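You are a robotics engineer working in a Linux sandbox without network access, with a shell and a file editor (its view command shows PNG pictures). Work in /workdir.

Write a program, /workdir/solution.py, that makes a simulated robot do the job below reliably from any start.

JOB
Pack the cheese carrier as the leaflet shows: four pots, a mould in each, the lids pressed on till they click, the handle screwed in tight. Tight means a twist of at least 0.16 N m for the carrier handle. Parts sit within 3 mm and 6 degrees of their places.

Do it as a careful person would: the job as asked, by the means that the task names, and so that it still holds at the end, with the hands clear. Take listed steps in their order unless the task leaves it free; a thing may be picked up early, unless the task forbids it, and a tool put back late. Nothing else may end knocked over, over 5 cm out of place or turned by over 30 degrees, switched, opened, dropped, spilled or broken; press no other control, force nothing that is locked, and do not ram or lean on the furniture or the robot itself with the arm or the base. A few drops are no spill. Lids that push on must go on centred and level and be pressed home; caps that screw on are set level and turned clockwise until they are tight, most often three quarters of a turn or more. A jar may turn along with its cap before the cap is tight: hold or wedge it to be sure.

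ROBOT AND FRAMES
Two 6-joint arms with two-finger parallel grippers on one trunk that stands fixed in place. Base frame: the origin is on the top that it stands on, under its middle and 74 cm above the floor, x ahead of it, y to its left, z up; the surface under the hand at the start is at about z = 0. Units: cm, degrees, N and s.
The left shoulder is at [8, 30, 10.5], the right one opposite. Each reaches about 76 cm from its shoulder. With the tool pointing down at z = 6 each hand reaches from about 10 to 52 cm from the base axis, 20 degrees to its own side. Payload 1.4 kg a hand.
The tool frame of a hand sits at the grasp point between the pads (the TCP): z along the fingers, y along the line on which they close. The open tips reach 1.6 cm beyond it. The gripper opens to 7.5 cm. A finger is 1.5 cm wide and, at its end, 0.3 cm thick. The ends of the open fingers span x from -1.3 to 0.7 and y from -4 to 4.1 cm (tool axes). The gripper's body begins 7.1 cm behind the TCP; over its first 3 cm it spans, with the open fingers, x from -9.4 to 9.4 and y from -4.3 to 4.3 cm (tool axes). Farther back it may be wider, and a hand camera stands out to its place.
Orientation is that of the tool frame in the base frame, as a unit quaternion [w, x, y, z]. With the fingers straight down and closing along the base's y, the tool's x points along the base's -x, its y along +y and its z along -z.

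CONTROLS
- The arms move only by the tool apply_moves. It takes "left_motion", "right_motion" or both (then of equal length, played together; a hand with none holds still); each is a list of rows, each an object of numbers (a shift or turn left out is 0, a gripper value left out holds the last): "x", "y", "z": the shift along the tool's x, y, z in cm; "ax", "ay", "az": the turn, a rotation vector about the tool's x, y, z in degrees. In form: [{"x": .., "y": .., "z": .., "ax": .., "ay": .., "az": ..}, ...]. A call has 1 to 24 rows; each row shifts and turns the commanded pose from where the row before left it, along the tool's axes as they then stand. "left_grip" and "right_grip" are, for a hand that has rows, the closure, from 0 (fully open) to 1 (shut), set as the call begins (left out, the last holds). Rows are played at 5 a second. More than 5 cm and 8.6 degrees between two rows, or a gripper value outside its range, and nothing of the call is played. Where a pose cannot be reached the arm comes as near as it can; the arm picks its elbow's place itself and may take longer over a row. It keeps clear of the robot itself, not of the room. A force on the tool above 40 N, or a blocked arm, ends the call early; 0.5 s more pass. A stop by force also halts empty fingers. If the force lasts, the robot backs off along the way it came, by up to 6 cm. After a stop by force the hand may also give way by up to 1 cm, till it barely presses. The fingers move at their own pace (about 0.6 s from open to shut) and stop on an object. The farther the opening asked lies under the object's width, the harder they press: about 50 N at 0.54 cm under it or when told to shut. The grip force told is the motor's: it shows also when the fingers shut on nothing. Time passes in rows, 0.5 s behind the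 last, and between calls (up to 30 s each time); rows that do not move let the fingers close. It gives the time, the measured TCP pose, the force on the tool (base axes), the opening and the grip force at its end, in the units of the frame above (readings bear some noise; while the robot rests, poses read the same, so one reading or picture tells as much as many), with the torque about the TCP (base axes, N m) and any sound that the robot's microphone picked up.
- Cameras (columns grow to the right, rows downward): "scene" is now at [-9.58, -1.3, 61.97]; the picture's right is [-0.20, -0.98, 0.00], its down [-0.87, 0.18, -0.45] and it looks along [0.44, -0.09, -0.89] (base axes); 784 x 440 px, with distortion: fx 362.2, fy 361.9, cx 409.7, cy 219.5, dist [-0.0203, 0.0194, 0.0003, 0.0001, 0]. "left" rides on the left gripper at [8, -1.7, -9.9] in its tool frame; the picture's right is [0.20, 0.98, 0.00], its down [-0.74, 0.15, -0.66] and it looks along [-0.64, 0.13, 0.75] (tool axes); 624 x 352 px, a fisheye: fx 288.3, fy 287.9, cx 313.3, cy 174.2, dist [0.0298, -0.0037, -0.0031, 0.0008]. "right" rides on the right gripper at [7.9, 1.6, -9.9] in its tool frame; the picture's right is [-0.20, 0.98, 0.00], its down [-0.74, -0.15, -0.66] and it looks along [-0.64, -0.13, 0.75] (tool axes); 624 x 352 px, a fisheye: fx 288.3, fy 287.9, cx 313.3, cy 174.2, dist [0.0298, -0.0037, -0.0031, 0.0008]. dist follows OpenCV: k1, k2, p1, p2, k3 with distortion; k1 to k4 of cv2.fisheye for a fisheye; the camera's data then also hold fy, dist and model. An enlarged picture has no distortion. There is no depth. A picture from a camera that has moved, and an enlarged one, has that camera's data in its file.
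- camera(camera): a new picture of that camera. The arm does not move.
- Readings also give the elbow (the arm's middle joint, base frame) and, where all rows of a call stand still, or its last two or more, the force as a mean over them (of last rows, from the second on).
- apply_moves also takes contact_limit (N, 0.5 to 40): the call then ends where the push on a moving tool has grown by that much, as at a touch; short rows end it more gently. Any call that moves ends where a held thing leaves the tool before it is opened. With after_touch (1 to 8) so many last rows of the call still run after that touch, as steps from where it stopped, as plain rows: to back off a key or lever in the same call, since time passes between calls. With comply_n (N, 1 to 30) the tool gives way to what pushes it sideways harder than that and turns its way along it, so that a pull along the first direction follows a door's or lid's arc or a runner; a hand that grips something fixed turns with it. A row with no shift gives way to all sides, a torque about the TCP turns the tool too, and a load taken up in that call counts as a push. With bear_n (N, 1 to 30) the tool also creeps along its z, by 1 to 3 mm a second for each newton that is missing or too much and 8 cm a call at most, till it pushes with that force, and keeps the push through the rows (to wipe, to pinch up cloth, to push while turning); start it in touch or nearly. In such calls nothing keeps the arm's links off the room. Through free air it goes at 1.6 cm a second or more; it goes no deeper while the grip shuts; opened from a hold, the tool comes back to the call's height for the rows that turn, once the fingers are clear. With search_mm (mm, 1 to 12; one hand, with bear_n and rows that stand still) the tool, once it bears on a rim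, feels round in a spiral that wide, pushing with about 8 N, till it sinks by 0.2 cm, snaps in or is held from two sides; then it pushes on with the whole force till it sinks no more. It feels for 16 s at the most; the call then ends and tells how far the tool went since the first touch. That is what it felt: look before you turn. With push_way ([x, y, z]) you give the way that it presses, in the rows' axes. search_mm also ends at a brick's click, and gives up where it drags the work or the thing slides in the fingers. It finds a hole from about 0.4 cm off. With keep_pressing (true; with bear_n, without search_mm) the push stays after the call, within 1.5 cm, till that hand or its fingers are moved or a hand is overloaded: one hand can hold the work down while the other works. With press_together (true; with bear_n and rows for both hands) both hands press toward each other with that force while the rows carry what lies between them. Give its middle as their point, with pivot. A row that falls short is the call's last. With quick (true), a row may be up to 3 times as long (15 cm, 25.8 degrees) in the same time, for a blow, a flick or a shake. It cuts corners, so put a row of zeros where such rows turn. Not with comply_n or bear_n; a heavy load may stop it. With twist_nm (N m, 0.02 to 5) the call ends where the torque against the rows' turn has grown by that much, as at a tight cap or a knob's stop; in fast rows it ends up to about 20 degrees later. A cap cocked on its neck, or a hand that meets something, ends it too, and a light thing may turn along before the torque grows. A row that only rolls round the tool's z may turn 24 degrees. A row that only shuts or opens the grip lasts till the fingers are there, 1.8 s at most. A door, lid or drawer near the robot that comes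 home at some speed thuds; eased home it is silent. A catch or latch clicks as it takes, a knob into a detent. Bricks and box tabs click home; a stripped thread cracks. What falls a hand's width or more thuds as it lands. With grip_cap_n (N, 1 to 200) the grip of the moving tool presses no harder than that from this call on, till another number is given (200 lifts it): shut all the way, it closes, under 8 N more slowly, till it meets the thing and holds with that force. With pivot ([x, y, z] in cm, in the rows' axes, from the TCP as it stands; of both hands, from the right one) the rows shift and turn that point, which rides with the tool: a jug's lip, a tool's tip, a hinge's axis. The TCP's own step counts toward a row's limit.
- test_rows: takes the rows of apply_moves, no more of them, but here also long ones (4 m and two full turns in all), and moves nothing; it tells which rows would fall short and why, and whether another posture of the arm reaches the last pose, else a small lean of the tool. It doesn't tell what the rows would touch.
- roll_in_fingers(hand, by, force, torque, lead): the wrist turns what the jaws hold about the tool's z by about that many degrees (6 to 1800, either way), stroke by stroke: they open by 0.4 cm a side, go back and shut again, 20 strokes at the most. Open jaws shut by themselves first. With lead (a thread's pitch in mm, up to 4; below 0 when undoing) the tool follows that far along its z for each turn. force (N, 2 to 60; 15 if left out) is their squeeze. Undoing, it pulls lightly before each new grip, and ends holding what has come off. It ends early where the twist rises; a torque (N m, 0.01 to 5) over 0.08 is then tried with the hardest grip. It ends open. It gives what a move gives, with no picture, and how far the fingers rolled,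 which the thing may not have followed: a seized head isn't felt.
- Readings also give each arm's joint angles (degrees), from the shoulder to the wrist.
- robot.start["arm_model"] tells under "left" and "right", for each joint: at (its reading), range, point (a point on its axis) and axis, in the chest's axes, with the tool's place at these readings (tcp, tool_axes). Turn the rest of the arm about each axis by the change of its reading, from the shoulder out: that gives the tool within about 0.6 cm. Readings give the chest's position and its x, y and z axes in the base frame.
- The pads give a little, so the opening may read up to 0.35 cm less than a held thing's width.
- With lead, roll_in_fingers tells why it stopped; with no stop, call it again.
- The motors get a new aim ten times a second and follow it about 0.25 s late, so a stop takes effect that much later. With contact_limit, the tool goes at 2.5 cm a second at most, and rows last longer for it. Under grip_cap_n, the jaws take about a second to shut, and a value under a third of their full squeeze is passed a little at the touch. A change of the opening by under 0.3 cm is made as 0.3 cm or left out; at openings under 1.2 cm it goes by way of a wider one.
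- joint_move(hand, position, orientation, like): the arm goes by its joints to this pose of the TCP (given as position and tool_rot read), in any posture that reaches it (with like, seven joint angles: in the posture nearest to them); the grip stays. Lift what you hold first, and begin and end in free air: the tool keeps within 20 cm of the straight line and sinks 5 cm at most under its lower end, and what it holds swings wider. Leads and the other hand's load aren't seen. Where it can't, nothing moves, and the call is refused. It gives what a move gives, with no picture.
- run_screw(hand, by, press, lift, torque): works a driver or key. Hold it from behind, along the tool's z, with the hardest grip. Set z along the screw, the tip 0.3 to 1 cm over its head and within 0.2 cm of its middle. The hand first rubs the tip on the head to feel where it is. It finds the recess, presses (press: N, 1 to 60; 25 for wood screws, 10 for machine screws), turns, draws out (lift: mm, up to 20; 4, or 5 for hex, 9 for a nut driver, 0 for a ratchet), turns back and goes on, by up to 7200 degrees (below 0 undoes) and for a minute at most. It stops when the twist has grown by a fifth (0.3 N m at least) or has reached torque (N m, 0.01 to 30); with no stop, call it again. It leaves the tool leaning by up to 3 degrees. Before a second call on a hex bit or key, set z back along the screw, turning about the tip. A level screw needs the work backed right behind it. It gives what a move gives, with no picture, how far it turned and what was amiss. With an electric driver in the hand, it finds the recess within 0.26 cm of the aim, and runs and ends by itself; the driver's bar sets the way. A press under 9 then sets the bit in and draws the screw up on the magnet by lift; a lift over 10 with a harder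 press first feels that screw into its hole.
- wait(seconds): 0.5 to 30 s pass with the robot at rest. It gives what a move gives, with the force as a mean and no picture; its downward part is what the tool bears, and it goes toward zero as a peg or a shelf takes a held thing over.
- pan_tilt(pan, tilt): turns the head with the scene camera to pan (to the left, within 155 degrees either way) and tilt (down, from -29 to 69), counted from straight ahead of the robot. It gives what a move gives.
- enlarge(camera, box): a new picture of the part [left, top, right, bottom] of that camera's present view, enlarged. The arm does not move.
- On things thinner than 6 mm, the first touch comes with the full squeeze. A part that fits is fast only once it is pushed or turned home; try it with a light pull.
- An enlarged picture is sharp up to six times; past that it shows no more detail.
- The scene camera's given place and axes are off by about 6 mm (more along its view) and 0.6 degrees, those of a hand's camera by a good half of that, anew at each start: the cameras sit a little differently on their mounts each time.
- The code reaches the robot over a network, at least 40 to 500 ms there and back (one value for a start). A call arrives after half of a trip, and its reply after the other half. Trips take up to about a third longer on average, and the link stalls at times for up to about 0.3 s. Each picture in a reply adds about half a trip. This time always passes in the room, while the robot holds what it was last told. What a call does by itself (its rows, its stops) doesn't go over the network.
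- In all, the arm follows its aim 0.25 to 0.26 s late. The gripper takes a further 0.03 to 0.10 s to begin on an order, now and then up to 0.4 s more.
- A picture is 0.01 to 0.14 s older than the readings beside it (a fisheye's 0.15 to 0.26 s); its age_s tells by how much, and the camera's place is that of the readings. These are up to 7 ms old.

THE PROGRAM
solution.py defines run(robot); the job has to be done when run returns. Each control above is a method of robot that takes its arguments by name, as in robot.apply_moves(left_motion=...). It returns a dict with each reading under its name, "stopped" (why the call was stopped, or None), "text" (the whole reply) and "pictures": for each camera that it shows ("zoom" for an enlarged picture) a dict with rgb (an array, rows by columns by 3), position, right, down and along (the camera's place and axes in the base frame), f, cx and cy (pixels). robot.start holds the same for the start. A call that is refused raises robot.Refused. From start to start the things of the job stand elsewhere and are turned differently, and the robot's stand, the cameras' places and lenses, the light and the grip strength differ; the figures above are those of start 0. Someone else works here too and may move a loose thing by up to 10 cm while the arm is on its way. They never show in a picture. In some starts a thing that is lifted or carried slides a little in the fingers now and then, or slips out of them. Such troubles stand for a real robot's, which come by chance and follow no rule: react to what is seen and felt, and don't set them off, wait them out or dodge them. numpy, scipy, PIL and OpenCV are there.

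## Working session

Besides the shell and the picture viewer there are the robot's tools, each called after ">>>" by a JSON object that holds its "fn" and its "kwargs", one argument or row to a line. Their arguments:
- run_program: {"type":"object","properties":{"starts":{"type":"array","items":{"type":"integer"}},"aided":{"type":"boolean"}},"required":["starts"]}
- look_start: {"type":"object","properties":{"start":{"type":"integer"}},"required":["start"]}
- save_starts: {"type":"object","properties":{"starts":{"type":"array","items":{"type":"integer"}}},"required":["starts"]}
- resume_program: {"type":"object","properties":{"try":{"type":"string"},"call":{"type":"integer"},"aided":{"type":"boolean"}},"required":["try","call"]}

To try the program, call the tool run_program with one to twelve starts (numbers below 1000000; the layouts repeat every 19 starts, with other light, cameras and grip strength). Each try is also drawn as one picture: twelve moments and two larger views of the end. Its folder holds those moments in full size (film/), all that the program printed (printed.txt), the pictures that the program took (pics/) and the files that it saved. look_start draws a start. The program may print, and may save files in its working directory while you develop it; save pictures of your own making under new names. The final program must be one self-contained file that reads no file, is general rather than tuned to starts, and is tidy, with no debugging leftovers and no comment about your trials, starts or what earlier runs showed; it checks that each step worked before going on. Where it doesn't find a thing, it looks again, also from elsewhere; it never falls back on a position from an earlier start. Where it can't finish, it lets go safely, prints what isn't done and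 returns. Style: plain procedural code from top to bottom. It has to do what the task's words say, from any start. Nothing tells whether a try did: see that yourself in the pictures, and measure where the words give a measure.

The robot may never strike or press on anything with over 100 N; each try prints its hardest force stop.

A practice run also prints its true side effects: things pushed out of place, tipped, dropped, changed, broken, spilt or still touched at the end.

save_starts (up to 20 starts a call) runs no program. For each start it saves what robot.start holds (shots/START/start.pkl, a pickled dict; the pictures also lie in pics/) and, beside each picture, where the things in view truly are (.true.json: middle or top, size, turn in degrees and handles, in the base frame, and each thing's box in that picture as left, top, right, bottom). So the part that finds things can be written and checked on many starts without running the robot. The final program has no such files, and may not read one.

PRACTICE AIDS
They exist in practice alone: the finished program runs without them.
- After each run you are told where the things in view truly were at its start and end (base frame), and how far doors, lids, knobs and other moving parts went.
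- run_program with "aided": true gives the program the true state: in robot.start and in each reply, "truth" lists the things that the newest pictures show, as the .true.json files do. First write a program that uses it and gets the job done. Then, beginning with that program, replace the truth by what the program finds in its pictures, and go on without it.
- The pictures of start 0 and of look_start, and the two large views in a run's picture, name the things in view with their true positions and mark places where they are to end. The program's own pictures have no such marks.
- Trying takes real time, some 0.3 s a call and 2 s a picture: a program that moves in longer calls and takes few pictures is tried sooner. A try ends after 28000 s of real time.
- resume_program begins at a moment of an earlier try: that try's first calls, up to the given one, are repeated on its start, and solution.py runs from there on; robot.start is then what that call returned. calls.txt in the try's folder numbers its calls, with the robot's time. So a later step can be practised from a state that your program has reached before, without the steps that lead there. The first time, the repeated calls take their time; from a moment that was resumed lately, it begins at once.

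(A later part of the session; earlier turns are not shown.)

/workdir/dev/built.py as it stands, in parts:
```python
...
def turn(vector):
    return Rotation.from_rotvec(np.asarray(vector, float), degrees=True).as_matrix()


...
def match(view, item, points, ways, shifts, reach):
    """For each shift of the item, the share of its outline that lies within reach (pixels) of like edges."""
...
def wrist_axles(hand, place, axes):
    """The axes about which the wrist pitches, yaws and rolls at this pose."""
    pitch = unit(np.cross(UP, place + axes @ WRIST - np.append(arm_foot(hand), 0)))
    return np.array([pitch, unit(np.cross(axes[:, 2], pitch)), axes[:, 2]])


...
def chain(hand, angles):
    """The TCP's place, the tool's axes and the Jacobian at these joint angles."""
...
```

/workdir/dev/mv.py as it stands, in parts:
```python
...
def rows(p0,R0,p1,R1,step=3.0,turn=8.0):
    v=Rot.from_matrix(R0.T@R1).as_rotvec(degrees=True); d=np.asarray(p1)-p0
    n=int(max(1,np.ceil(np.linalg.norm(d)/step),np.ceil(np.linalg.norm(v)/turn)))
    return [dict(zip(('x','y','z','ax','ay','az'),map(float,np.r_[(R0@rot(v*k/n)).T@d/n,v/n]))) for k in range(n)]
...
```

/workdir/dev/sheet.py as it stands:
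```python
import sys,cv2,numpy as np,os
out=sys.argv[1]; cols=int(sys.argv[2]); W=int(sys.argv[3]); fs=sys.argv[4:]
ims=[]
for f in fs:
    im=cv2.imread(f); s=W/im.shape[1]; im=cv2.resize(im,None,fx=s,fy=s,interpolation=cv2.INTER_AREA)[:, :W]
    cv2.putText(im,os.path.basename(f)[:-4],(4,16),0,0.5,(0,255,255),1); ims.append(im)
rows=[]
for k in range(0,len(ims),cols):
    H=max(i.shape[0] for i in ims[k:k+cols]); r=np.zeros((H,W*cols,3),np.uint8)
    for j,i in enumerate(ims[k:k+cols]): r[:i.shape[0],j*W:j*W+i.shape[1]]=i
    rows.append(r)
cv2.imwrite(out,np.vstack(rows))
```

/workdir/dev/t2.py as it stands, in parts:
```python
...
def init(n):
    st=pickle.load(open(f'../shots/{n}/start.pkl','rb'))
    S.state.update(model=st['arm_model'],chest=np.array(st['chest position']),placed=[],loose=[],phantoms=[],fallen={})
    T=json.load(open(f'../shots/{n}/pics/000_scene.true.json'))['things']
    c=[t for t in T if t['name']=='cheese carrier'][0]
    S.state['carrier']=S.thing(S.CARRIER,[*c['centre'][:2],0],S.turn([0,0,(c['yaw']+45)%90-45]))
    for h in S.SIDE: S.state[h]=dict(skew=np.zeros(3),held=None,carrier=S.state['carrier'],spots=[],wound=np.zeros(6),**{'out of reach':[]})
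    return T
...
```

```bash
cd /workdir/runs; for s in 211 215 209 223 214; do echo == $s; grep -E "Trouble|RIGHTING|nocarrier|noheld|out of reach" 016_start$s/printed.txt | cut -c1-200; done; echo; cut -c1-210 016_start220/printed.txt | sed -n 1,110p
```

```text
== 211
Trouble: the pot has turned too far in the fingers
    RIGHTING handle [  2.23 -54.91   2.1 ] [ 0.15  0.99 -0.  ] 261.26 -10 [ 35.31 -35.96   2.32] [-0.77 -0.64  0.  ] 39.75 [-0.14 -0.11 -0.98]
    RIGHTING handle [ 35.49 -36.22   2.06] [-0.77 -0.63  0.04] -140.55 -25 [ 31.22 -56.06   1.03] [0. 0. 1.] -45.95 [ 0.62 -0.64 -0.46]
== 215
    RIGHTING handle [ 26.24 -32.23   2.16] [-0.14 -0.99  0.01] -98.23 -25 [ 39.69 -19.69   0.54] [0. 0. 1.] 17.0 [ 0.86  0.26 -0.43]
== 209
    RIGHTING handle [ 21.6  -40.99   2.04] [ 0.75 -0.65  0.04] -40.94 -15 [ 40.07 -45.56   0.66] [0. 0. 1.] -24.55 [ 0.87 -0.4  -0.3 ]
== 223
    RIGHTING handle [ 12.48 -25.56   1.79] [ 1.   -0.05  0.07] -2.66 -25 [ 39.71 -19.31   0.81] [0. 0. 1.] 17.58 [ 0.84  0.26 -0.48]
== 214
Trouble: the pot slipped out of the fingers
Trouble: the pot slipped out of the fingers
    RIGHTING handle [ 21.92 -32.93   2.14] [ 0.21 -0.98  0.01] -77.65 -25 [ 39.83 -41.08   0.85] [0. 0. 1.] -18.1 [ 0.86 -0.28 -0.43]
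#422 t=691.7 w=1693  right_motion=1 right_grip=0.39 grip_cap_n=200 -> [32.65, -0.81, 12.86] F [-0.3, 0.8, 0.2] T [0.0, 0.0, -0.01] w 4.55 0.1  {'right hand out of reach, approached as far as the arm c

BEGAN 06:19:16
    v2 carrier [32.98 -4.92 -0.08] [-0.   -0.01  1.  ] fit 0.91/716
    head offset -0.14 0.91
#3 t=8.0 w=13  left_motion=9 left_grip=0.0 -> [25.28, 35.14, 16.61] F [1.2, -0.8, -0.1] T [-0.03, -0.05, -0.01] w 7.51 0.0  
    v5 loose_pot [39.05 26.92  0.4 ] [-0.02 -0.01  1.  ] fit 0.91/162; [38.65  9.99  0.91] [-0.01 -0.01  1.  ] fit 0.91/159; [37.66 34.64  0.45] [-0.01 -0.01  1.  ] fit 0.89/163; [38.87 18.41  0.63] [-0.02 -0.0
#6 t=13.4 w=22  left_motion=12 left_grip=0.0 -> [36.57, 11.2, 9.72] F [-1.1, -0.7, -0.7] T [-0.01, -0.01, -0.07] w 7.51 0.0  
    tips [ 0.31 -0.45 -0.17] 0.87
    v7 loose_pot [39.36 15.15  0.61] [-0.09  0.07  0.99] fit 0.95/136; [38.87  6.95  1.52] [-0.04  0.07  1.  ] fit 0.85/118; [39.33 23.52  0.04] [-0.09  0.06  0.99] fit 0.90/109
    level [ 3.9   2.53 -0.01] skew [4.2  2.   0.04] q [32. 29. 74. 76. 90.  1.] at [38.87  6.95  1.52]
    PLAN pot 1 [38.5   7.52  1.15] 20 -34.67 -51.53
#8 t=16.1 w=30  left_motion=6 left_grip=0.07 -> [38.4, 7.76, 8.54] F [0.7, 0.1, -0.2] T [0.01, 0.01, -0.01] w 6.99 0.0  
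    v9 sight [38.94  7.13  1.94] [-0.05  0.02  1.  ] fit 0.94/159
    level [1.06 2.75 0.01] skew [ 7.07  1.4  -0.16] q [34. 15. 97. 44. 88. -1.] at [38.94  7.13  1.94]
#10 t=18.6 w=35  left_motion=4 contact_limit=12 -> [38.57, 7.29, 6.58] F [-0.6, 0.8, 0.2] T [0.02, 0.03, -0.02] w 6.99 0.0  
#11 t=19.5 w=36  left_motion=1 -> [38.58, 7.26, 6.17] F [0.2, 0.1, 0.5] T [0.0, -0.02, -0.04] w 6.99 0.1  
    grasp error [ 0.04 -0.06 -0.02] [1.43 0.03 4.02]
#12 t=21.0 w=38  left_motion=1 left_grip=1.0 grip_cap_n=35 -> [38.54, 7.2, 6.03] F [0.0, 0.6, -0.3] T [-0.03, 0.0, -0.04] w 5.14 34.3  
#13 t=23.6 w=42  left_motion=9 -> [37.19, -8.94, 9.03] F [-1.5, 2.5, -2.6] T [-0.04, -0.01, 0.02] w 5.14 34.1  
    v14 nocarrier [35.46 -8.31  7.49] [0.03 0.03 1.  ] fit 0.18/311
Trouble: the carrier is no longer where it was seen
SAVED trouble 14
#15 t=28.4 w=52  left_motion=10 -> [18.11, -5.07, 7.15] F [-0.1, -0.7, -1.0] T [0.0, -0.04, -0.02] w 5.14 29.6  
    v16 held [18.41 -5.42  3.18] [-0.05  0.08  1.  ] fit 0.89/103
#17 t=29.8 w=56  left_motion=1 -> [17.66, -4.85, 5.43] F [0.1, 2.0, -1.6] T [-0.02, 0.03, 0.01] w 5.14 30.1  
#18 t=31.1 w=59  left_motion=3 -> [17.68, -4.84, 5.43] F [-0.6, 0.3, -0.4] T [-0.02, 0.0, -0.01] w 5.14 29.8  
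    mean force [-0.02  0.41 -0.81]
#19 t=32.6 w=62  left_motion=5 contact_limit=7 -> [17.75, -4.97, 5.37] F [0.7, 0.0, 0.9] T [0.0, -0.02, -0.01] w 5.14 29.3 STOP stopped in row 4 (left hand): the force on the tool changed by as much as was aske
#20 t=33.9 w=64  left_motion=4 contact_limit=7 -> [17.61, -4.77, 5.37] F [0.0, -0.3, 0.1] T [0.02, 0.01, 0.01] w 5.14 29.5 STOP stopped in row 3 (left hand): the force on the tool changed by as much as was aske
#21 t=35.4 w=66  left_motion=6 contact_limit=7 -> [17.64, -4.87, 5.35] F [-0.8, 0.3, -0.2] T [-0.01, -0.03, 0.0] w 5.14 29.9 STOP stopped in row 4 (left hand): the force on the tool changed by as much as was as
#22 t=36.9 w=70  left_motion=7 contact_limit=7 -> [17.59, -4.75, 5.35] F [-1.2, 0.5, 1.3] T [0.05, -0.01, 0.01] w 5.14 30.0 STOP stopped in row 4 (left hand): the force on the tool changed by as much as was ask
#23 t=38.4 w=72  left_motion=8 contact_limit=7 -> [17.57, -4.84, 5.35] F [0.7, 0.1, 0.7] T [0.01, 0.02, 0.0] w 5.14 29.4 STOP stopped in row 4 (left hand): the force on the tool changed by as much as was asked;
    put down error [-0.25  0.02  1.35]
#24 t=39.5 w=74  left_motion=1 left_grip=0.09 grip_cap_n=200 -> [17.64, -4.91, 5.32] F [0.4, 0.9, -0.1] T [-0.02, 0.0, -0.02] w 6.85 0.0  
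#25 t=41.0 w=75  left_motion=4 -> [17.55, -4.6, 8.61] F [-0.2, -0.4, -1.5] T [-0.04, 0.0, -0.02] w 6.85 0.0  
#26 t=45.0 w=80  left_motion=19 left_grip=0.0 -> [21.63, 32.13, 9.06] F [1.7, 0.6, 1.2] T [0.04, 0.04, -0.01] w 7.44 0.1  {'left hand out of reach, approached as far as the arm can': "row 15 (row 15: the arm wo
Trouble: the left arm fell short
SAVED trouble 26
#27 t=46.0 w=81  left_motion=1 left_grip=0.0 grip_cap_n=200 -> [21.62, 32.01, 9.09] F [0.7, 0.5, 0.1] T [0.0, -0.01, -0.04] w 7.44 0.0  
#28 t=47.5 w=82  left_motion=4 -> [21.41, 31.97, 12.48] F [1.1, -0.3, -0.8] T [-0.02, -0.02, 0.01] w 7.44 0.0  
#29 t=49.1 w=85  left_motion=4 left_grip=0.0 -> [21.13, 34.97, 16.96] F [-1.3, -1.2, -0.9] T [-0.04, -0.01, 0.0] w 7.44 0.1  
#30 t=51.8 w=86  right_motion=10 right_grip=0.0 -> [19.85, -37.98, 16.79] F [-0.1, -0.1, -1.5] T [-0.02, 0.0, 0.0] w 7.51 0.1  
    v32 carrier [32.94 -4.92 -0.03] [-0.   -0.01  1.  ] fit 0.91/712
    head offset -0.19 0.91
#33 t=61.6 w=99  left_motion=18 left_grip=0.0 -> [17.25, -2.48, 8.99] F [0.1, 0.3, 0.0] T [-0.02, -0.01, 0.02] w 7.44 0.0  
    tips [ 0.23 -0.41 -0.15] 0.86
    v34 loose_pot [17.62 -4.7   0.65] [0. 0. 1.] fit 0.98/155
    level [ 0.14 -0.09  0.01] skew [ 7.18  1.54 -0.16] q [70. 19. 90. 64. 89. -0.] at [17.62 -4.7   0.65]
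    PLAN pot 1 [17.64 -4.68  0.65] 15 -71.45 -51.54
#35 t=63.9 w=104  left_motion=5 left_grip=0.07 -> [17.7, -4.57, 7.88] F [-1.0, -0.4, 0.8] T [0.01, -0.04, 0.02] w 6.96 0.1  
    v36 sight [17.69 -4.79  1.39] [0.   0.01 1.  ] fit 0.94/157
    level [ 0.47 -0.03  0.01] skew [ 7.62  1.71 -0.11] q [ 71.  10. 104.  44.  89.  -1.] at [17.69 -4.79  1.39]
#37 t=66.3 w=107  left_motion=4 contact_limit=12 -> [17.57, -4.61, 5.8] F [0.4, -0.4, 0.2] T [0.04, 0.0, 0.02] w 6.96 0.1  
#38 t=67.2 w=108  left_motion=1 -> [17.59, -4.6, 5.51] F [0.6, 0.9, 0.9] T [-0.02, 0.02, 0.03] w 6.96 0.1  
#39 t=68.2 w=110  left_motion=1 -> [17.67, -4.72, 5.58] F [-0.6, 0.7, 0.1] T [-0.03, -0.01, 0.0] w 6.96 0.1  
    grasp error [ 0.   -0.05 -0.1 ] [1.06 0.02 4.05]
#40 t=70.4 w=112  left_motion=1 left_grip=1.0 grip_cap_n=35 -> [17.65, -4.73, 5.6] F [-0.7, 0.7, 0.3] T [0.0, 0.0, -0.02] w 5.14 30.4  
#41 t=73.1 w=116  left_motion=10 -> [36.55, -8.54, 8.56] F [-2.6, 3.3, -2.7] T [0.0, 0.05, -0.02] w 5.14 29.8  
    level [-0.62  0.28 -0.05] skew [ 7.31  1.11 -0.24] q [51. 43. 55. 62. 88. -1.] at [31.69 -8.19  1.36]
    v42 seat [34.84 -6.46  6.19] [ 0.42 -0.5   0.76] fit 0.92/49; [31.66 -8.26  1.38] [-0. -0.  1.] fit 0.49/356
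    below off [0.24 0.03 0.06] 0.86
#43 t=77.2 w=125  left_motion=6 -> [37.76, -14.21, 10.18] F [1.7, -1.1, 1.0] T [0.01, 0.09, -0.02] w 5.14 29.8  
#44 t=78.1 w=127  left_motion=1 -> [36.7, -13.7, 10.05] F [2.9, -0.7, 2.8] T [0.04, 0.08, -0.01] w 5.14 30.2  
    v45 nocarrier [ 33.76 -12.02   4.9 ] [-0.04  0.06  1.  ] fit 0.25/195
Trouble: the carrier is no longer where it was seen
SAVED trouble 45
#46 t=82.1 w=137  left_motion=8 -> [17.35, -4.09, 7.21] F [0.3, -0.2, -1.1] T [-0.03, 0.01, 0.03] w 5.14 29.8  
    v47 held [17.44 -3.96  3.48] [ 0.06 -0.07  1.  ] fit 0.81/52
#48 t=83.7 w=141  left_motion=1 -> [17.15, -4.69, 7.13] F [0.7, -0.6, 0.0] T [0.03, 0.04, 0.0] w 5.14 29.5  
#49 t=85.0 w=144  left_motion=3 -> [17.15, -4.68, 7.12] F [1.0, 0.2, -0.3] T [0.0, 0.02, 0.01] w 5.14 29.5  
    mean force [-0.02 -0.08 -0.16]
#50 t=87.0 w=147  left_motion=6 contact_limit=7 -> [17.58, -6.19, 7.14] F [-0.8, 1.5, 4.3] T [0.06, 0.12, -0.04] w 5.14 30.0  
#51 t=89.1 w=151  left_motion=7 contact_limit=7 -> [17.53, -6.14, 7.02] F [-0.4, 0.2, 7.5] T [-0.04, 0.19, 0.01] w 5.14 29.7  
#52 t=90.9 w=154  left_motion=7 contact_limit=7 -> [17.56, -6.35, 7.32] F [-0.3, 0.5, -0.8] T [-0.02, -0.02, -0.04] w 5.14 29.7 STOP stopped in row 6 (left hand): the force on the tool changed by as much as was
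#53 t=92.4 w=156  left_motion=9 contact_limit=7 -> [17.65, -6.24, 7.24] F [0.0, -0.7, -0.4] T [-0.03, 0.0, 0.02] w 5.14 29.5 STOP stopped in row 4 (left hand): the force on the tool changed by as much as was as
#54 t=93.8 w=158  left_motion=10 contact_limit=7 -> [17.65, -6.25, 7.23] F [0.5, -0.5, -0.5] T [-0.06, 0.05, 0.02] w 5.14 29.9 STOP stopped in row 3 (left hand): the force on the tool changed by as much as was 
    put down error [ 0.28 -1.64  2.12]
#55 t=94.9 w=160  left_motion=1 left_grip=0.09 grip_cap_n=200 -> [17.62, -6.12, 6.96] F [-0.2, 1.0, 0.5] T [0.02, 0.02, -0.03] w 6.85 0.0  
#56 t=96.4 w=162  left_motion=4 -> [17.18, -4.8, 9.92] F [0.3, -0.1, -0.5] T [0.01, 0.0, -0.01] w 6.85 0.1  
#57 t=100.8 w=166  left_motion=18 left_grip=0.0 -> [21.16, 35.32, 16.9] F [0.2, 1.1, -0.9] T [0.04, 0.01, -0.03] w 7.51 0.0  
#58 t=101.9 w=169  right_motion=2 right_grip=0.0 -> [19.8, -38.0, 16.95] F [-0.4, 0.5, -1.1] T [0.03, 0.02, 0.0] w 7.51 0.1  
    v60 carrier [32.91 -4.92  0.02] [-0.   -0.01  1.  ] fit 0.92/713
    head offset -0.16 0.92
#61 t=111.2 w=182  left_motion=16 left_grip=0.0 -> [17.09, -2.46, 9.97] F [0.2, 0.6, 0.4] T [-0.04, 0.01, 0.0] w 7.51 0.1  
    tips [ 0.25 -0.42 -0.22] 0.85
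    v62 loose_pot [17.93 -6.88  0.65] [ 0.01 -0.    1.  ] fit 0.97/158; [ 18.83 -10.64   0.33] [-0.01 -0.03  1.  ] fit 0.20/162
    level [-0.13 -0.44  0.02] skew [ 7.04  1.49 -0.24] q [71. 18. 88. 66. 89. -1.] at [17.93 -6.88  0.65]
    PLAN pot 1 [18.   -6.9   0.67] 15 -71.99 -51.54
#63 t=113.5 w=187  left_motion=5 left_grip=0.07 -> [18.11, -6.91, 8.01] F [-0.2, -0.8, 0.9] T [-0.03, -0.01, 0.03] w 6.99 0.0  
    v64 sight [17.9  -7.13  1.39] [0.   0.01 1.  ] fit 0.94/157
    level [ 0.69 -0.07  0.02] skew [ 7.68  1.77 -0.16] q [71. 16. 98. 45. 89. -1.] at [17.9  -7.13  1.39]
#65 t=115.9 w=191  left_motion=4 contact_limit=12 -> [17.88, -7.04, 5.95] F [-0.8, 0.0, 0.8] T [-0.02, -0.01, -0.02] w 6.99 0.1  
#66 t=116.8 w=192  left_motion=1 -> [17.8, -6.91, 5.68] F [-1.1, -0.5, 0.9] T [-0.01, -0.04, 0.03] w 6.99 0.1  
    grasp error [-0.09  0.07 -0.  ] [0.95 0.06 4.19]
#67 t=119.0 w=196  left_motion=1 left_grip=1.0 grip_cap_n=35 -> [17.71, -6.83, 5.55] F [-1.0, 0.8, 0.0] T [-0.01, -0.01, 0.06] w 5.14 30.7  
#68 t=121.8 w=202  left_motion=10 -> [31.45, -9.62, 8.5] F [-9.5, 2.0, -1.4] T [-0.07, 0.29, 0.12] w 5.14 30.2  
    level [-1.11  0.31 -0.17] skew [ 6.96  0.84 -0.19] q [54. 42. 56. 66. 80.  1.] at [32.41 -7.6   1.09]
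    v69 seat [29.62 -8.28  5.26] [ 0.46 -0.34  0.82] fit 0.89/81; [32.37 -7.75  1.05] [-0. -0.  1.] fit 0.83/343
    below off [-0.16  0.07  0.12] 1.0
#70 t=124.6 w=209  left_motion=5 -> [41.86, -11.63, 9.71] F [-1.1, 0.7, -0.8] T [0.03, 0.01, 0.0] w 5.14 31.5  
#71 t=126.0 w=211  left_motion=2 -> [37.02, -12.3, 9.49] F [-0.8, 2.2, -1.2] T [-0.05, -0.05, 0.0] w 5.14 30.6  
    level [ 0.85 -0.56  0.05] skew [7.31 1.53 0.47] q [54. 23. 95. 11. 90. -3.] at [31.79 -8.02  2.72]
    v72 seat [ 35.99 -10.72   6.14] [ 0.19 -0.32  0.93] fit 0.83/49; [31.86 -7.93  2.74] [0. 0. 1.] fit 0.74/207
    below off [-0.02  0.02  0.01] 0.88
    hover error [-0.15  1.66 -0.41] [ 10.86 -18.46]
#73 t=128.6 w=219  left_motion=3 -> [36.14, -12.24, 9.72] F [-0.9, 2.0, 1.7] T [0.14, 0.06, 0.0] w 5.14 31.0  
#74 t=129.5 w=220  left_motion=1 -> [36.3, -12.16, 9.65] F [-3.0, 3.9, 0.2] T [0.13, 0.03, 0.05] w 5.14 30.9  
    level [ 0.17 -0.02  0.01] skew [7.44 1.59 0.57] q [ 54.  17. 120. -28.  90.  -1.] at [31.52 -7.27  3.43]
    v75 seat [ 36.1  -11.99   6.01] [ 0.03 -0.07  1.  ] fit 0.86/47; [31.52 -7.26  3.44] [0. 0. 1.] fit 0.61/120
    below off [-0.05  0.01  0.  ] 0.83
    hover error [ 0.3  -0.29 -1.24] [ 1.9  -3.73]
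```

```bash
cd /workdir/dev; R=../runs/016_start220; python sheet.py /tmp/s1.jpg 3 520 $R/v009_sight.jpg $R/v014_nocarrier.jpg $R/v016_held.jpg $R/v042_seat.jpg $R/v045_nocarrier.jpg $R/v069_seat.jpg
```

```text
(no output)
```

View /tmp/s1.jpg

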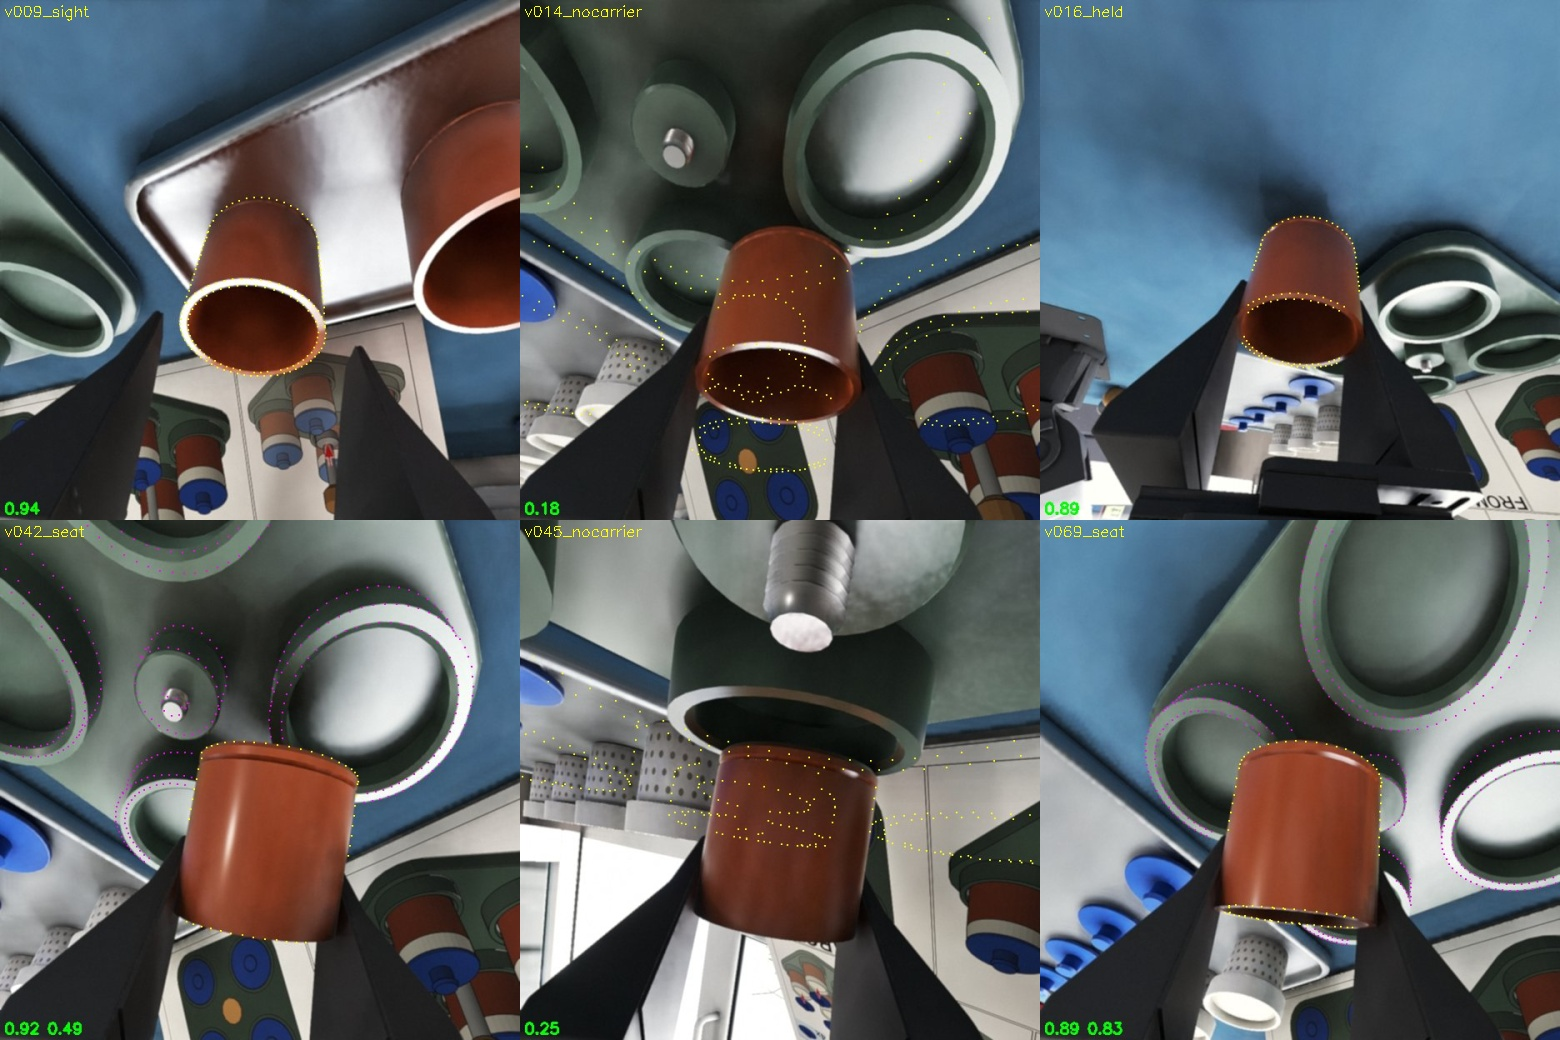

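```bash
cd /workdir/runs; for s in 016_start211 016_start215 016_start209 016_start223 016_start214; do echo == $s; grep -A22 -E "RIGHTING" $s/printed.txt | grep -E "RIGHTING|put down error|sight|level" | cut -c1-150; done; cat > /workdir/dev/t11.py <<'E'
import re,sys,glob,numpy as np
np.set_printoptions(precision=2,suppress=True,linewidth=200)
for d in sorted(glob.glob('/workdir/runs/01[46]_start*')):
    hand='left'; rows={'left':[],'right':[]}
    for l in open(d+'/printed.txt'):
        m=re.match(r'#\d+ .*?(left|right)_motion',l)
        if m: hand=m.group(1)
        m=re.match(r'\s+level \[([^\]]*)\] skew \[([^\]]*)\] q \[([^\]]*)\] at \[([^\]]*)\]',l)
        if m: rows[hand].append(np.concatenate([np.array(g.split(),float) for g in m.groups()]))
    for h in rows:
        if len(rows[h])>5:
            a=np.array(rows[h]); print(d[-8:],h,len(a),'skew med',np.median(a[3:,3:6],0),'sd',a[3:,3:6].std(0),'z range',np.percentile(a[:,-1],[5,50,95]))
E
python /workdir/dev/t11.py
```

```text
== 016_start211
    RIGHTING handle [  2.23 -54.91   2.1 ] [ 0.15  0.99 -0.  ] 261.26 -10 [ 35.31 -35.96   2.32] [-0.77 -0.64  0.  ] 39.75 [-0.14 -0.11 -0.98]
    v296 sight [  2.33 -54.87   2.07] [ 0.13  0.99 -0.02] fit 0.66/135
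    put down error [ 0.09 -0.01  0.1 ]
    RIGHTING handle [ 35.49 -36.22   2.06] [-0.77 -0.63  0.04] -140.55 -25 [ 31.22 -56.06   1.03] [0. 0. 1.] -45.95 [ 0.62 -0.64 -0.46]
    v310 sight [ 35.1  -36.11   1.57] [-0.77 -0.64  0.05] fit 0.90/122
    put down error [ 0.26 -0.3  -0.05]
== 016_start215
    RIGHTING handle [ 26.24 -32.23   2.16] [-0.14 -0.99  0.01] -98.23 -25 [ 39.69 -19.69   0.54] [0. 0. 1.] 17.0 [ 0.86  0.26 -0.43]
    v260 sight [ 26.84 -32.37   3.13] [-0.15 -0.99  0.01] fit 0.77/123
== 016_start209
    RIGHTING handle [ 21.6  -40.99   2.04] [ 0.75 -0.65  0.04] -40.94 -15 [ 40.07 -45.56   0.66] [0. 0. 1.] -24.55 [ 0.87 -0.4  -0.3 ]
    v280 sight [ 21.29 -41.27   2.58] [ 0.75 -0.66  0.02] fit 0.80/120
== 016_start223
    RIGHTING handle [ 12.48 -25.56   1.79] [ 1.   -0.05  0.07] -2.66 -25 [ 39.71 -19.31   0.81] [0. 0. 1.] 17.58 [ 0.84  0.26 -0.48]
    v259 sight [ 12.42 -25.51   1.79] [ 1.   -0.05  0.08] fit 0.78/126
    put down error [ 0.37  0.16 -0.22]
== 016_start214
    RIGHTING handle [ 21.92 -32.93   2.14] [ 0.21 -0.98  0.01] -77.65 -25 [ 39.83 -41.08   0.85] [0. 0. 1.] -18.1 [ 0.86 -0.28 -0.43]
    v285 sight [ 21.62 -32.98   2.29] [ 0.21 -0.98  0.01] fit 0.76/123
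    put down error [ 0.36 -0.21 -0.09]
_start40 left 26 skew med [ 2.42  2.36 -0.11] sd [0.28 0.15 0.15] z range [0.62 1.01 1.3 ]
_start40 right 44 skew med [-0.04  1.07 -1.06] sd [0.37 0.65 0.46] z range [0.18 0.48 1.03]
_start52 left 22 skew med [-2.16  0.7  -0.47] sd [0.18 0.22 0.16] z range [-0.06  0.11  0.9 ]
_start52 right 16 skew med [-0.16 -0.93 -1.42] sd [0.33 0.6  0.2 ] z range [0.68 0.76 0.91]
start209 left 21 skew med [-2.92  3.06  1.15] sd [0.19 0.77 0.34] z range [-0.11  0.22  0.94]
start209 right 60 skew med [-2.94 -3.19 -0.61] sd [0.36 0.61 0.35] z range [-0.12  0.06  0.9 ]
start211 left 23 skew med [2.24 2.6  0.35] sd [0.22 0.15 0.07] z range [0.61 0.94 1.39]
start211 right 59 skew med [ 0.35  0.51 -2.38] sd [0.25 0.97 0.9 ] z range [0.21 0.37 1.03]
start214 left 24 skew med [-3.32 -0.1  -0.05] sd [0.19 0.27 0.08] z range [0.09 0.42 0.94]
start214 right 59 skew med [-0.19 -1.16  0.42] sd [0.56 0.73 0.22] z range [0.22 0.37 0.89]
start215 left 20 skew med [3.22 1.66 0.01] sd [0.15 0.29 0.1 ] z range [0.66 0.8  1.24]
start215 right 59 skew med [-2.59 -4.92 -0.48] sd [0.44 0.56 0.21] z range [0.07 0.43 0.98]
start220 left 15 skew med [ 7.31  1.46 -0.19] sd [0.32 0.26 0.28] z range [0.65 1.39 5.56]
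start223 left 20 skew med [-1.86  0.93 -0.14] sd [0.15 0.31 0.07] z range [-0.12  0.1   0.85]
start223 right 59 skew med [-0.07 -0.03 -2.56] sd [0.48 0.8  0.9 ] z range [0.52 0.63 0.91]
```

```bash
cd /workdir/dev; cat > t12.py <<'E'
from t2 import *
import re,glob
init(7)
TR={'211':(34.3,-15.4),'215':(33.7,4.4),'220':(32.7,-5.9),'209':(33.4,-6.1),'223':(34,4.4),'214':(32.3,-1.0),'40':(34.3,-15.4),'52':(34,4.4)}
X=[];Y=[];G=[]
for d in sorted(glob.glob('/workdir/runs/01[46]_start*')):
    n=d.split('start')[1]; hand='left'; rows={'left':[],'right':[]}
    for l in open(d+'/printed.txt'):
        m=re.match(r'#\d+ .*?(left|right)_motion',l)
        if m: hand=m.group(1)
        m=re.match(r'\s+level \[([^\]]*)\] skew \[([^\]]*)\] q \[([^\]]*)\] at \[([^\]]*)\]',l)
        if m: rows[hand].append(np.concatenate([np.array(g.split(),float) for g in m.groups()]))
    for h in rows:
        a=np.array(rows[h])
        if len(a)<5: continue
        sk=np.median(a[3:,3:6],0); E=[];P=[]
        for r in a[2:]:
            e=r[-3:]-[*TR[n],0]
            if np.linalg.norm(e[:2])>3 or e[2]>4: continue
            tcp,ax,J=S.chain(h,r[6:12]); W=S.wrist_axles(h,tcp,ax)
            pred=np.array([-J[:3,3+k]*np.radians(sk[k])*np.sign(J[3:,3+k]@W[k]) for k in range(3)]).T
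            B=S.turn([0,0,r[6]]); E.append(e@B); P.append(B.T@pred); X.append(np.c_[B.T@pred,np.eye(3)]); Y.append(e@B); G.append(n+h)
        E=np.array(E);P=np.array(P)
        print(n,h,len(E),'skew',sk,'err',E.mean(0),'sd',E.std(0),'pred',P.sum(2).mean(0),'sd after',(E-P.sum(2)).std(0))
X=np.array(X);Y=np.array(Y);G=np.array(G)
c=np.linalg.lstsq(X.reshape(-1,6),Y.ravel(),rcond=None)[0]; print('abs coef',c,'rms',Y.std(0),(Y-X@c).std(0))
for g in set(G): X[G==g]-=X[G==g].mean(0); Y[G==g]-=Y[G==g].mean(0)
c=np.linalg.lstsq(X[:,:,:3].reshape(-1,3),Y.ravel(),rcond=None)[0]; print('within coef',c,'rms',Y.std(0),(Y-X[:,:,:3]@c).std(0))
E
python t12.py
```

```text
BEGAN 06:53:51
40 left 16 skew [ 2.42  2.36 -0.11] err [-0.82  0.08  0.91] sd [0.09 0.15 0.18] pred [-1.03 -0.46  0.42] sd after [0.08 0.07 0.04]
40 right 24 skew [-0.04  1.07 -1.06] err [0.15 0.   0.32] sd [0.09 0.19 0.11] pred [-0.02 -0.23  0.  ] sd after [0.09 0.19 0.11]
52 left 12 skew [-2.16  0.7  -0.47] err [0.63 0.09 0.01] sd [0.28 0.26 0.06] pred [-0.28  0.87 -0.04] sd after [0.25 0.32 0.07]
52 right 12 skew [-0.16 -0.93 -1.42] err [-0.13 -0.01  0.75] sd [0.1  0.2  0.08] pred [-0.07  0.38 -0.01] sd after [0.1  0.2  0.08]
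209 left 13 skew [-2.92  3.06  1.15] err [0.9  0.38 0.11] sd [0.27 0.08 0.15] pred [-0.7   1.39 -0.08] sd after [0.18 0.07 0.07]
209 right 42 skew [-2.94 -3.19 -0.61] err [-0.22 -0.65  0.02] sd [0.18 0.24 0.1 ] pred [-1.28  0.97  0.04] sd after [0.2  0.23 0.08]
211 left 13 skew [2.24 2.6  0.35] err [-0.81  0.03  0.86] sd [0.14 0.15 0.18] pred [-1.07 -0.44  0.35] sd after [0.1  0.08 0.06]
211 right 41 skew [ 0.35  0.51 -2.38] err [ 0.18 -0.12  0.32] sd [0.08 0.26 0.09] pred [0.09 0.   0.01] sd after [0.12 0.25 0.09]
214 left 12 skew [-3.32 -0.1  -0.05] err [1.25 0.2  0.19] sd [0.23 0.3  0.08] pred [ 0.18  1.37 -0.03] sd after [0.18 0.27 0.09]
214 right 41 skew [-0.19 -1.16  0.42] err [ 0.37 -0.04  0.34] sd [0.24 0.28 0.09] pred [-0.07  0.31 -0.  ] sd after [0.23 0.29 0.09]
215 left 12 skew [3.22 1.66 0.01] err [-0.85 -0.48  0.71] sd [0.27 0.06 0.06] pred [-0.38 -1.35  0.2 ] sd after [0.08 0.06 0.06]
215 right 41 skew [-2.59 -4.92 -0.48] err [-0.37 -0.99  0.31] sd [0.26 0.28 0.16] pred [-1.15  1.45  0.11] sd after [0.28 0.28 0.1 ]
220 left 5 skew [ 7.31  1.46 -0.19] err [-1.93 -0.7   2.01] sd [0.35 0.6  0.91] pred [-1.06 -2.42  1.26] sd after [0.4  0.38 0.05]
223 left 12 skew [-1.86  0.93 -0.14] err [ 0.6   0.13 -0.01] sd [0.3  0.25 0.09] pred [-0.36  0.73 -0.03] sd after [0.28 0.32 0.08]
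223 right 41 skew [-0.07 -0.03 -2.56] err [-0.03 -0.15  0.6 ] sd [0.12 0.27 0.1 ] pred [-0.09  0.17 -0.  ] sd after [0.15 0.24 0.1 ]
abs coef [ 0.39 -0.35 -0.37  0.06 -0.09  0.39] rms [0.58 0.46 0.37] [0.55 0.36 0.3 ]
within coef [0.84 0.46 0.37] rms [0.2  0.25 0.16] [0.18 0.24 0.09]
```

```bash
cd /workdir/dev; sed -i "s/B=S.turn(\[0,0,r\[6\]\])/B=S.turn([0,0,S.bearing(h,tcp)])/" t12.py; python t12.py
```

```text
BEGAN 06:54:01
40 left 16 skew [ 2.42  2.36 -0.11] err [ 0.35 -0.76  0.91] sd [0.05 0.08 0.18] pred [ 0.93 -0.67  0.42] sd after [0.05 0.08 0.04]
40 right 24 skew [-0.04  1.07 -1.06] err [0.15 0.   0.32] sd [0.09 0.19 0.11] pred [-0.01 -0.23  0.  ] sd after [0.09 0.19 0.11]
52 left 12 skew [-2.16  0.7  -0.47] err [-0.04  0.69  0.01] sd [0.13 0.25 0.06] pred [-0.92 -0.17 -0.04] sd after [0.13 0.25 0.07]
52 right 12 skew [-0.16 -0.93 -1.42] err [-0.13 -0.01  0.75] sd [0.1  0.2  0.08] pred [-0.07  0.38 -0.01] sd after [0.1  0.2  0.08]
209 left 13 skew [-2.92  3.06  1.15] err [-0.58  0.76  0.11] sd [0.27 0.19 0.15] pred [-1.22 -1.   -0.08] sd after [0.26 0.19 0.07]
209 right 42 skew [-2.94 -3.19 -0.61] err [-0.23 -0.64  0.02] sd [0.18 0.24 0.1 ] pred [-1.25  1.    0.04] sd after [0.2  0.24 0.08]
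211 left 13 skew [2.24 2.6  0.35] err [ 0.35 -0.75  0.86] sd [0.06 0.14 0.18] pred [ 0.88 -0.77  0.35] sd after [0.08 0.14 0.06]
211 right 41 skew [ 0.35  0.51 -2.38] err [ 0.18 -0.13  0.32] sd [0.08 0.26 0.09] pred [0.09 0.   0.01] sd after [0.12 0.25 0.09]
214 left 12 skew [-3.32 -0.1  -0.05] err [-0.37  1.25  0.19] sd [0.06 0.19 0.08] pred [-1.42  0.03 -0.03] sd after [0.06 0.19 0.09]
214 right 41 skew [-0.19 -1.16  0.42] err [ 0.37 -0.04  0.34] sd [0.24 0.29 0.09] pred [-0.07  0.31 -0.  ] sd after [0.23 0.29 0.09]
215 left 12 skew [3.22 1.66 0.01] err [ 0.48 -0.86  0.71] sd [0.15 0.17 0.06] pred [ 1.36 -0.46  0.2 ] sd after [0.15 0.17 0.06]
215 right 41 skew [-2.59 -4.92 -0.48] err [-0.43 -0.97  0.31] sd [0.24 0.28 0.16] pred [-1.06  1.51  0.11] sd after [0.22 0.28 0.1 ]
220 left 5 skew [ 7.31  1.46 -0.19] err [ 1.21 -1.68  2.01] sd [0.5  0.41 0.91] pred [ 2.62 -0.36  1.26] sd after [0.36 0.36 0.05]
223 left 12 skew [-1.86  0.93 -0.14] err [-0.07  0.65 -0.01] sd [0.13 0.28 0.09] pred [-0.79 -0.27 -0.03] sd after [0.13 0.28 0.08]
223 right 41 skew [-0.07 -0.03 -2.56] err [-0.04 -0.15  0.6 ] sd [0.12 0.27 0.1 ] pred [-0.09  0.18 -0.  ] sd after [0.14 0.24 0.1 ]
abs coef [ 0.41 -0.38  0.16  0.13 -0.18  0.39] rms [0.37 0.63 0.37] [0.23 0.59 0.3 ]
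within coef [0.91 1.29 0.41] rms [0.17 0.24 0.16] [0.16 0.24 0.09]
```

```bash
cd /workdir/dev; grep -E "^#26 " ../runs/016_start220/printed.txt | cut -c150-400; grep -B12 -A16 "Trouble" ../runs/016_start211/printed.txt | cut -c1-190; grep -B3 -A12 "Trouble" ../runs/016_start214/printed.txt | cut -c1-230
```

```text
pproached as far as the arm can': "row 15 (row 15: the arm would meet the robot's body; short by 0.4 cm and 1.0 degrees)"}
#8 t=16.4 w=33  left_motion=7 left_grip=0.07 -> [38.42, -1.79, 7.92] F [1.0, -1.0, -0.1] T [0.01, 0.0, 0.0] w 6.99 0.0  
    v9 sight [38.84 -1.53  1.41] [-0. -0.  1.] fit 0.86/151
    level [-0.13 -0.   -0.  ] skew [2.29 2.54 0.22] q [ 43.  18. 100.  26.  87.  -1.] at [38.84 -1.53  1.41]
#10 t=18.7 w=38  left_motion=4 contact_limit=12 -> [38.71, -1.35, 5.88] F [0.0, 0.3, 0.4] T [-0.03, -0.02, 0.04] w 6.99 0.0  
#11 t=19.6 w=40  left_motion=1 -> [38.68, -1.42, 5.44] F [-0.8, 1.7, -0.8] T [-0.01, -0.05, 0.03] w 6.99 0.1  
#12 t=20.7 w=42  left_motion=1 -> [38.64, -1.46, 5.51] F [1.9, -1.0, 0.2] T [-0.01, 0.04, -0.01] w 6.99 0.0  
    grasp error [-0.08 -0.03 -0.14] [2.18 0.08 3.48]
#13 t=22.2 w=44  left_motion=1 left_grip=1.0 grip_cap_n=35 -> [38.82, -1.33, 5.52] F [0.8, -0.8, 0.7] T [0.06, 0.03, 0.01] w 5.23 30.6  
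#14 t=24.7 w=49  left_motion=9 -> [37.62, -18.77, 9.21] F [1.0, -1.6, 0.1] T [-0.03, 0.02, 0.02] w 5.23 30.2  
    level [0.17 0.08 0.  ] skew [2.47 2.57 0.24] q [56. 50. 46. 47. 87. -0.] at [ 33.89 -16.13   1.03]
    v15 seat [ 37.65 -18.91   5.07] [ 0.01 -0.    1.  ] fit 0.85/100; [ 33.88 -16.1    1.05] [0. 0. 1.] fit 0.82/312
    below off [-0.03  0.04  0.02] 0.88
Trouble: the pot has turned too far in the fingers
SAVED trouble 15
#16 t=28.0 w=59  left_motion=9 -> [38.64, -1.48, 8.13] F [0.0, -1.1, -0.7] T [0.05, 0.03, -0.03] w 5.23 30.4  
    v17 held [38.72 -1.55  4.03] [ 0.   -0.01  1.  ] fit 0.90/96
#18 t=29.4 w=64  left_motion=1 -> [38.8, -1.4, 7.41] F [2.1, -1.9, 0.6] T [0.02, 0.01, -0.05] w 5.23 30.4  
#19 t=30.7 w=66  left_motion=3 -> [38.79, -1.37, 7.3] F [-0.4, -0.4, -0.3] T [0.01, 0.0, 0.03] w 5.23 30.9  
    mean force [ 0.29 -0.39 -0.53]
#20 t=32.4 w=71  left_motion=5 contact_limit=7 -> [38.89, -1.56, 5.5] F [0.4, 0.2, 1.3] T [0.07, 0.03, -0.03] w 5.23 30.9  
#21 t=33.7 w=73  left_motion=3 -> [38.9, -1.56, 5.51] F [0.7, -0.5, 2.1] T [0.03, 0.06, 0.03] w 5.23 30.3  
    mean force [-0.22 -0.27  1.18]
#22 t=34.8 w=75  left_motion=2 contact_limit=7 -> [38.89, -1.67, 5.47] F [0.4, -0.7, 1.4] T [0.03, 0.0, 0.0] w 5.23 30.5  
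#23 t=36.1 w=77  left_motion=3 -> [38.92, -1.63, 5.45] F [-0.5, 0.1, 4.0] T [0.03, -0.01, 0.01] w 5.23 29.9  
    mean force [-0.7   0.32  2.14]
    put down error [ 0.16 -0.19 -0.06]
#24 t=37.2 w=80  left_motion=1 left_grip=0.08 grip_cap_n=200 -> [38.79, -1.69, 5.31] F [-1.4, -0.3, 1.6] T [0.0, 0.04, -0.04] w 6.92 0.0  
#25 t=38.7 w=81  left_motion=4 -> [38.16, -0.88, 7.64] F [0.4, -0.3, -0.3] T [-0.01, 0.0, -0.02] w 6.92 0.0  
#26 t=40.8 w=83  left_motion=7 left_grip=0.0 -> [37.01, 0.17, 10.25] F [-1.3, 0.6, -1.1] T [0.01, -0.02, 0.0] w 7.49 0.0  
    grasp error [-0.02 -0.    0.  ] [ 1.01 -0.    4.17]
#70 t=100.5 w=170  left_motion=1 left_grip=1.0 grip_cap_n=35 -> [39.03, 38.73, 4.82] F [1.0, 0.4, 2.2] T [-0.06, 0.0, -0.01] w 5.22 32.5  
#71 t=103.1 w=174  left_motion=16 -> [35.24, 26.32, 8.2] F [-1.4, 1.1, -0.8] T [0.02, -0.05, -0.01] w 2.29 0.5 STOP stopped in row 8 (left hand): the held thing left the tool; the commanded pose is now the measured one 
Trouble: the pot slipped out of the fingers
SAVED trouble 71
#72 t=104.2 w=176  left_motion=1 left_grip=0.47 grip_cap_n=200 -> [35.24, 26.34, 8.2] F [0.1, -0.5, -0.6] T [0.03, 0.0, 0.0] w 4.0 0.0  
#73 t=105.7 w=178  left_motion=4 -> [34.85, 26.4, 11.66] F [-2.0, 0.2, -0.8] T [0.0, -0.01, 0.0] w 4.0 0.1  
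#74 t=107.5 w=180  left_motion=5 left_grip=0.0 -> [26.19, 27.61, 16.96] F [-0.3, 0.2, -0.3] T [0.0, 0.0, 0.04] w 7.47 0.1  
    tips [ 0.08 -0.27  0.27] 0.9
    v75 loose_pot [37.6  31.42  0.42] [0.05 0.01 1.  ] fit 0.87/156
#76 t=110.3 w=185  left_motion=7 left_grip=0.0 -> [35.18, 31.24, 9.21] F [0.6, -0.2, 0.9] T [0.01, 0.04, -0.01] w 7.47 0.1  
    v77 loose_pot [37.46 31.34  0.9 ] [-0.    0.01  1.  ] fit 0.94/156
    level [ 0.52  0.08 -0.02] skew [-3.33 -0.1  -0.05] q [-2. 17. 93. 73. 91.  1.] at [37.46 31.34  0.9 ]
    PLAN pot 2 [37.45 31.41  0.9 ] 15 2.61 -48.45
#78 t=112.5 w=189  left_motion=5 left_grip=0.07 -> [37.45, 31.41, 8.37] F [0.7, 0.1, 0.0] T [0.04, 0.0, 0.01] w 6.99 0.0  
    v79 sight [37.4  31.59  0.53] [ 0.   -0.01  1.  ] fit 0.96/156
--
    grasp error [-0.   -0.1  -0.08] [1.02 0.1  4.08]
#82 t=117.7 w=196  left_motion=1 left_grip=1.0 grip_cap_n=35 -> [37.26, 31.56, 4.62] F [0.3, 0.6, -0.3] T [0.01, 0.04, 0.03] w 5.14 33.8  
#83 t=119.8 w=200  left_motion=14 -> [35.49, 25.96, 8.63] F [0.3, -0.3, -1.1] T [0.03, -0.01, 0.04] w 1.96 0.0 STOP stopped in row 6 (left hand): the held thing left the tool; the commanded pose is now the measured one 
Trouble: the pot slipped out of the fingers
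SAVED trouble 83
#84 t=120.9 w=201  left_motion=1 left_grip=0.51 grip_cap_n=200 -> [35.46, 25.95, 8.62] F [-0.5, -0.2, -0.5] T [-0.03, -0.03, 0.01] w 3.66 0.2  
#85 t=122.4 w=203  left_motion=4 -> [34.95, 26.0, 12.03] F [-0.2, -0.8, -1.2] T [0.0, -0.03, -0.01] w 3.66 0.0  
#86 t=124.2 w=205  left_motion=5 left_grip=0.0 -> [26.47, 27.21, 16.98] F [-2.4, 0.1, -1.6] T [0.03, -0.03, 0.04] w 7.47 0.1  
    v87 loose_pot [38.39 30.4  -0.28] [0.07 0.02 1.  ] fit 0.82/160; [42.03 30.76  1.03] [0.01 0.04 1.  ] fit 0.29/161
#88 t=127.2 w=211  left_motion=9 left_grip=0.0 -> [36.4, 30.3, 8.58] F [-0.6, -0.4, 0.5] T [0.01, 0.03, 0.02] w 7.47 0.1  
    v89 loose_pot [37.68 30.4   0.91] [-0.  0.  1.] fit 0.95/153
    level [ 0.2   0.04 -0.01] skew [-3.32 -0.24 -0.14] q [-0. 20. 90. 73. 90.  0.] at [37.68 30.4   0.91]
    PLAN pot 2 [37.67 30.43  0.91] 15 0.81 -48.45
#90 t=129.5 w=215  left_motion=5 left_grip=0.07 -> [37.46, 30.44, 8.14] F [0.5, -0.1, 0.9] T [0.01, -0.02, 0.01] w 6.96 0.0  
    v91 sight [37.63 30.52  0.54] [ 0. -0.  1.] fit 0.96/159
    level [-0.16 -0.03  0.  ] skew [-3.35 -0.4  -0.18] q [ -1.   9. 104.  56.  90.   0.] at [37.63 30.52  0.54]
```

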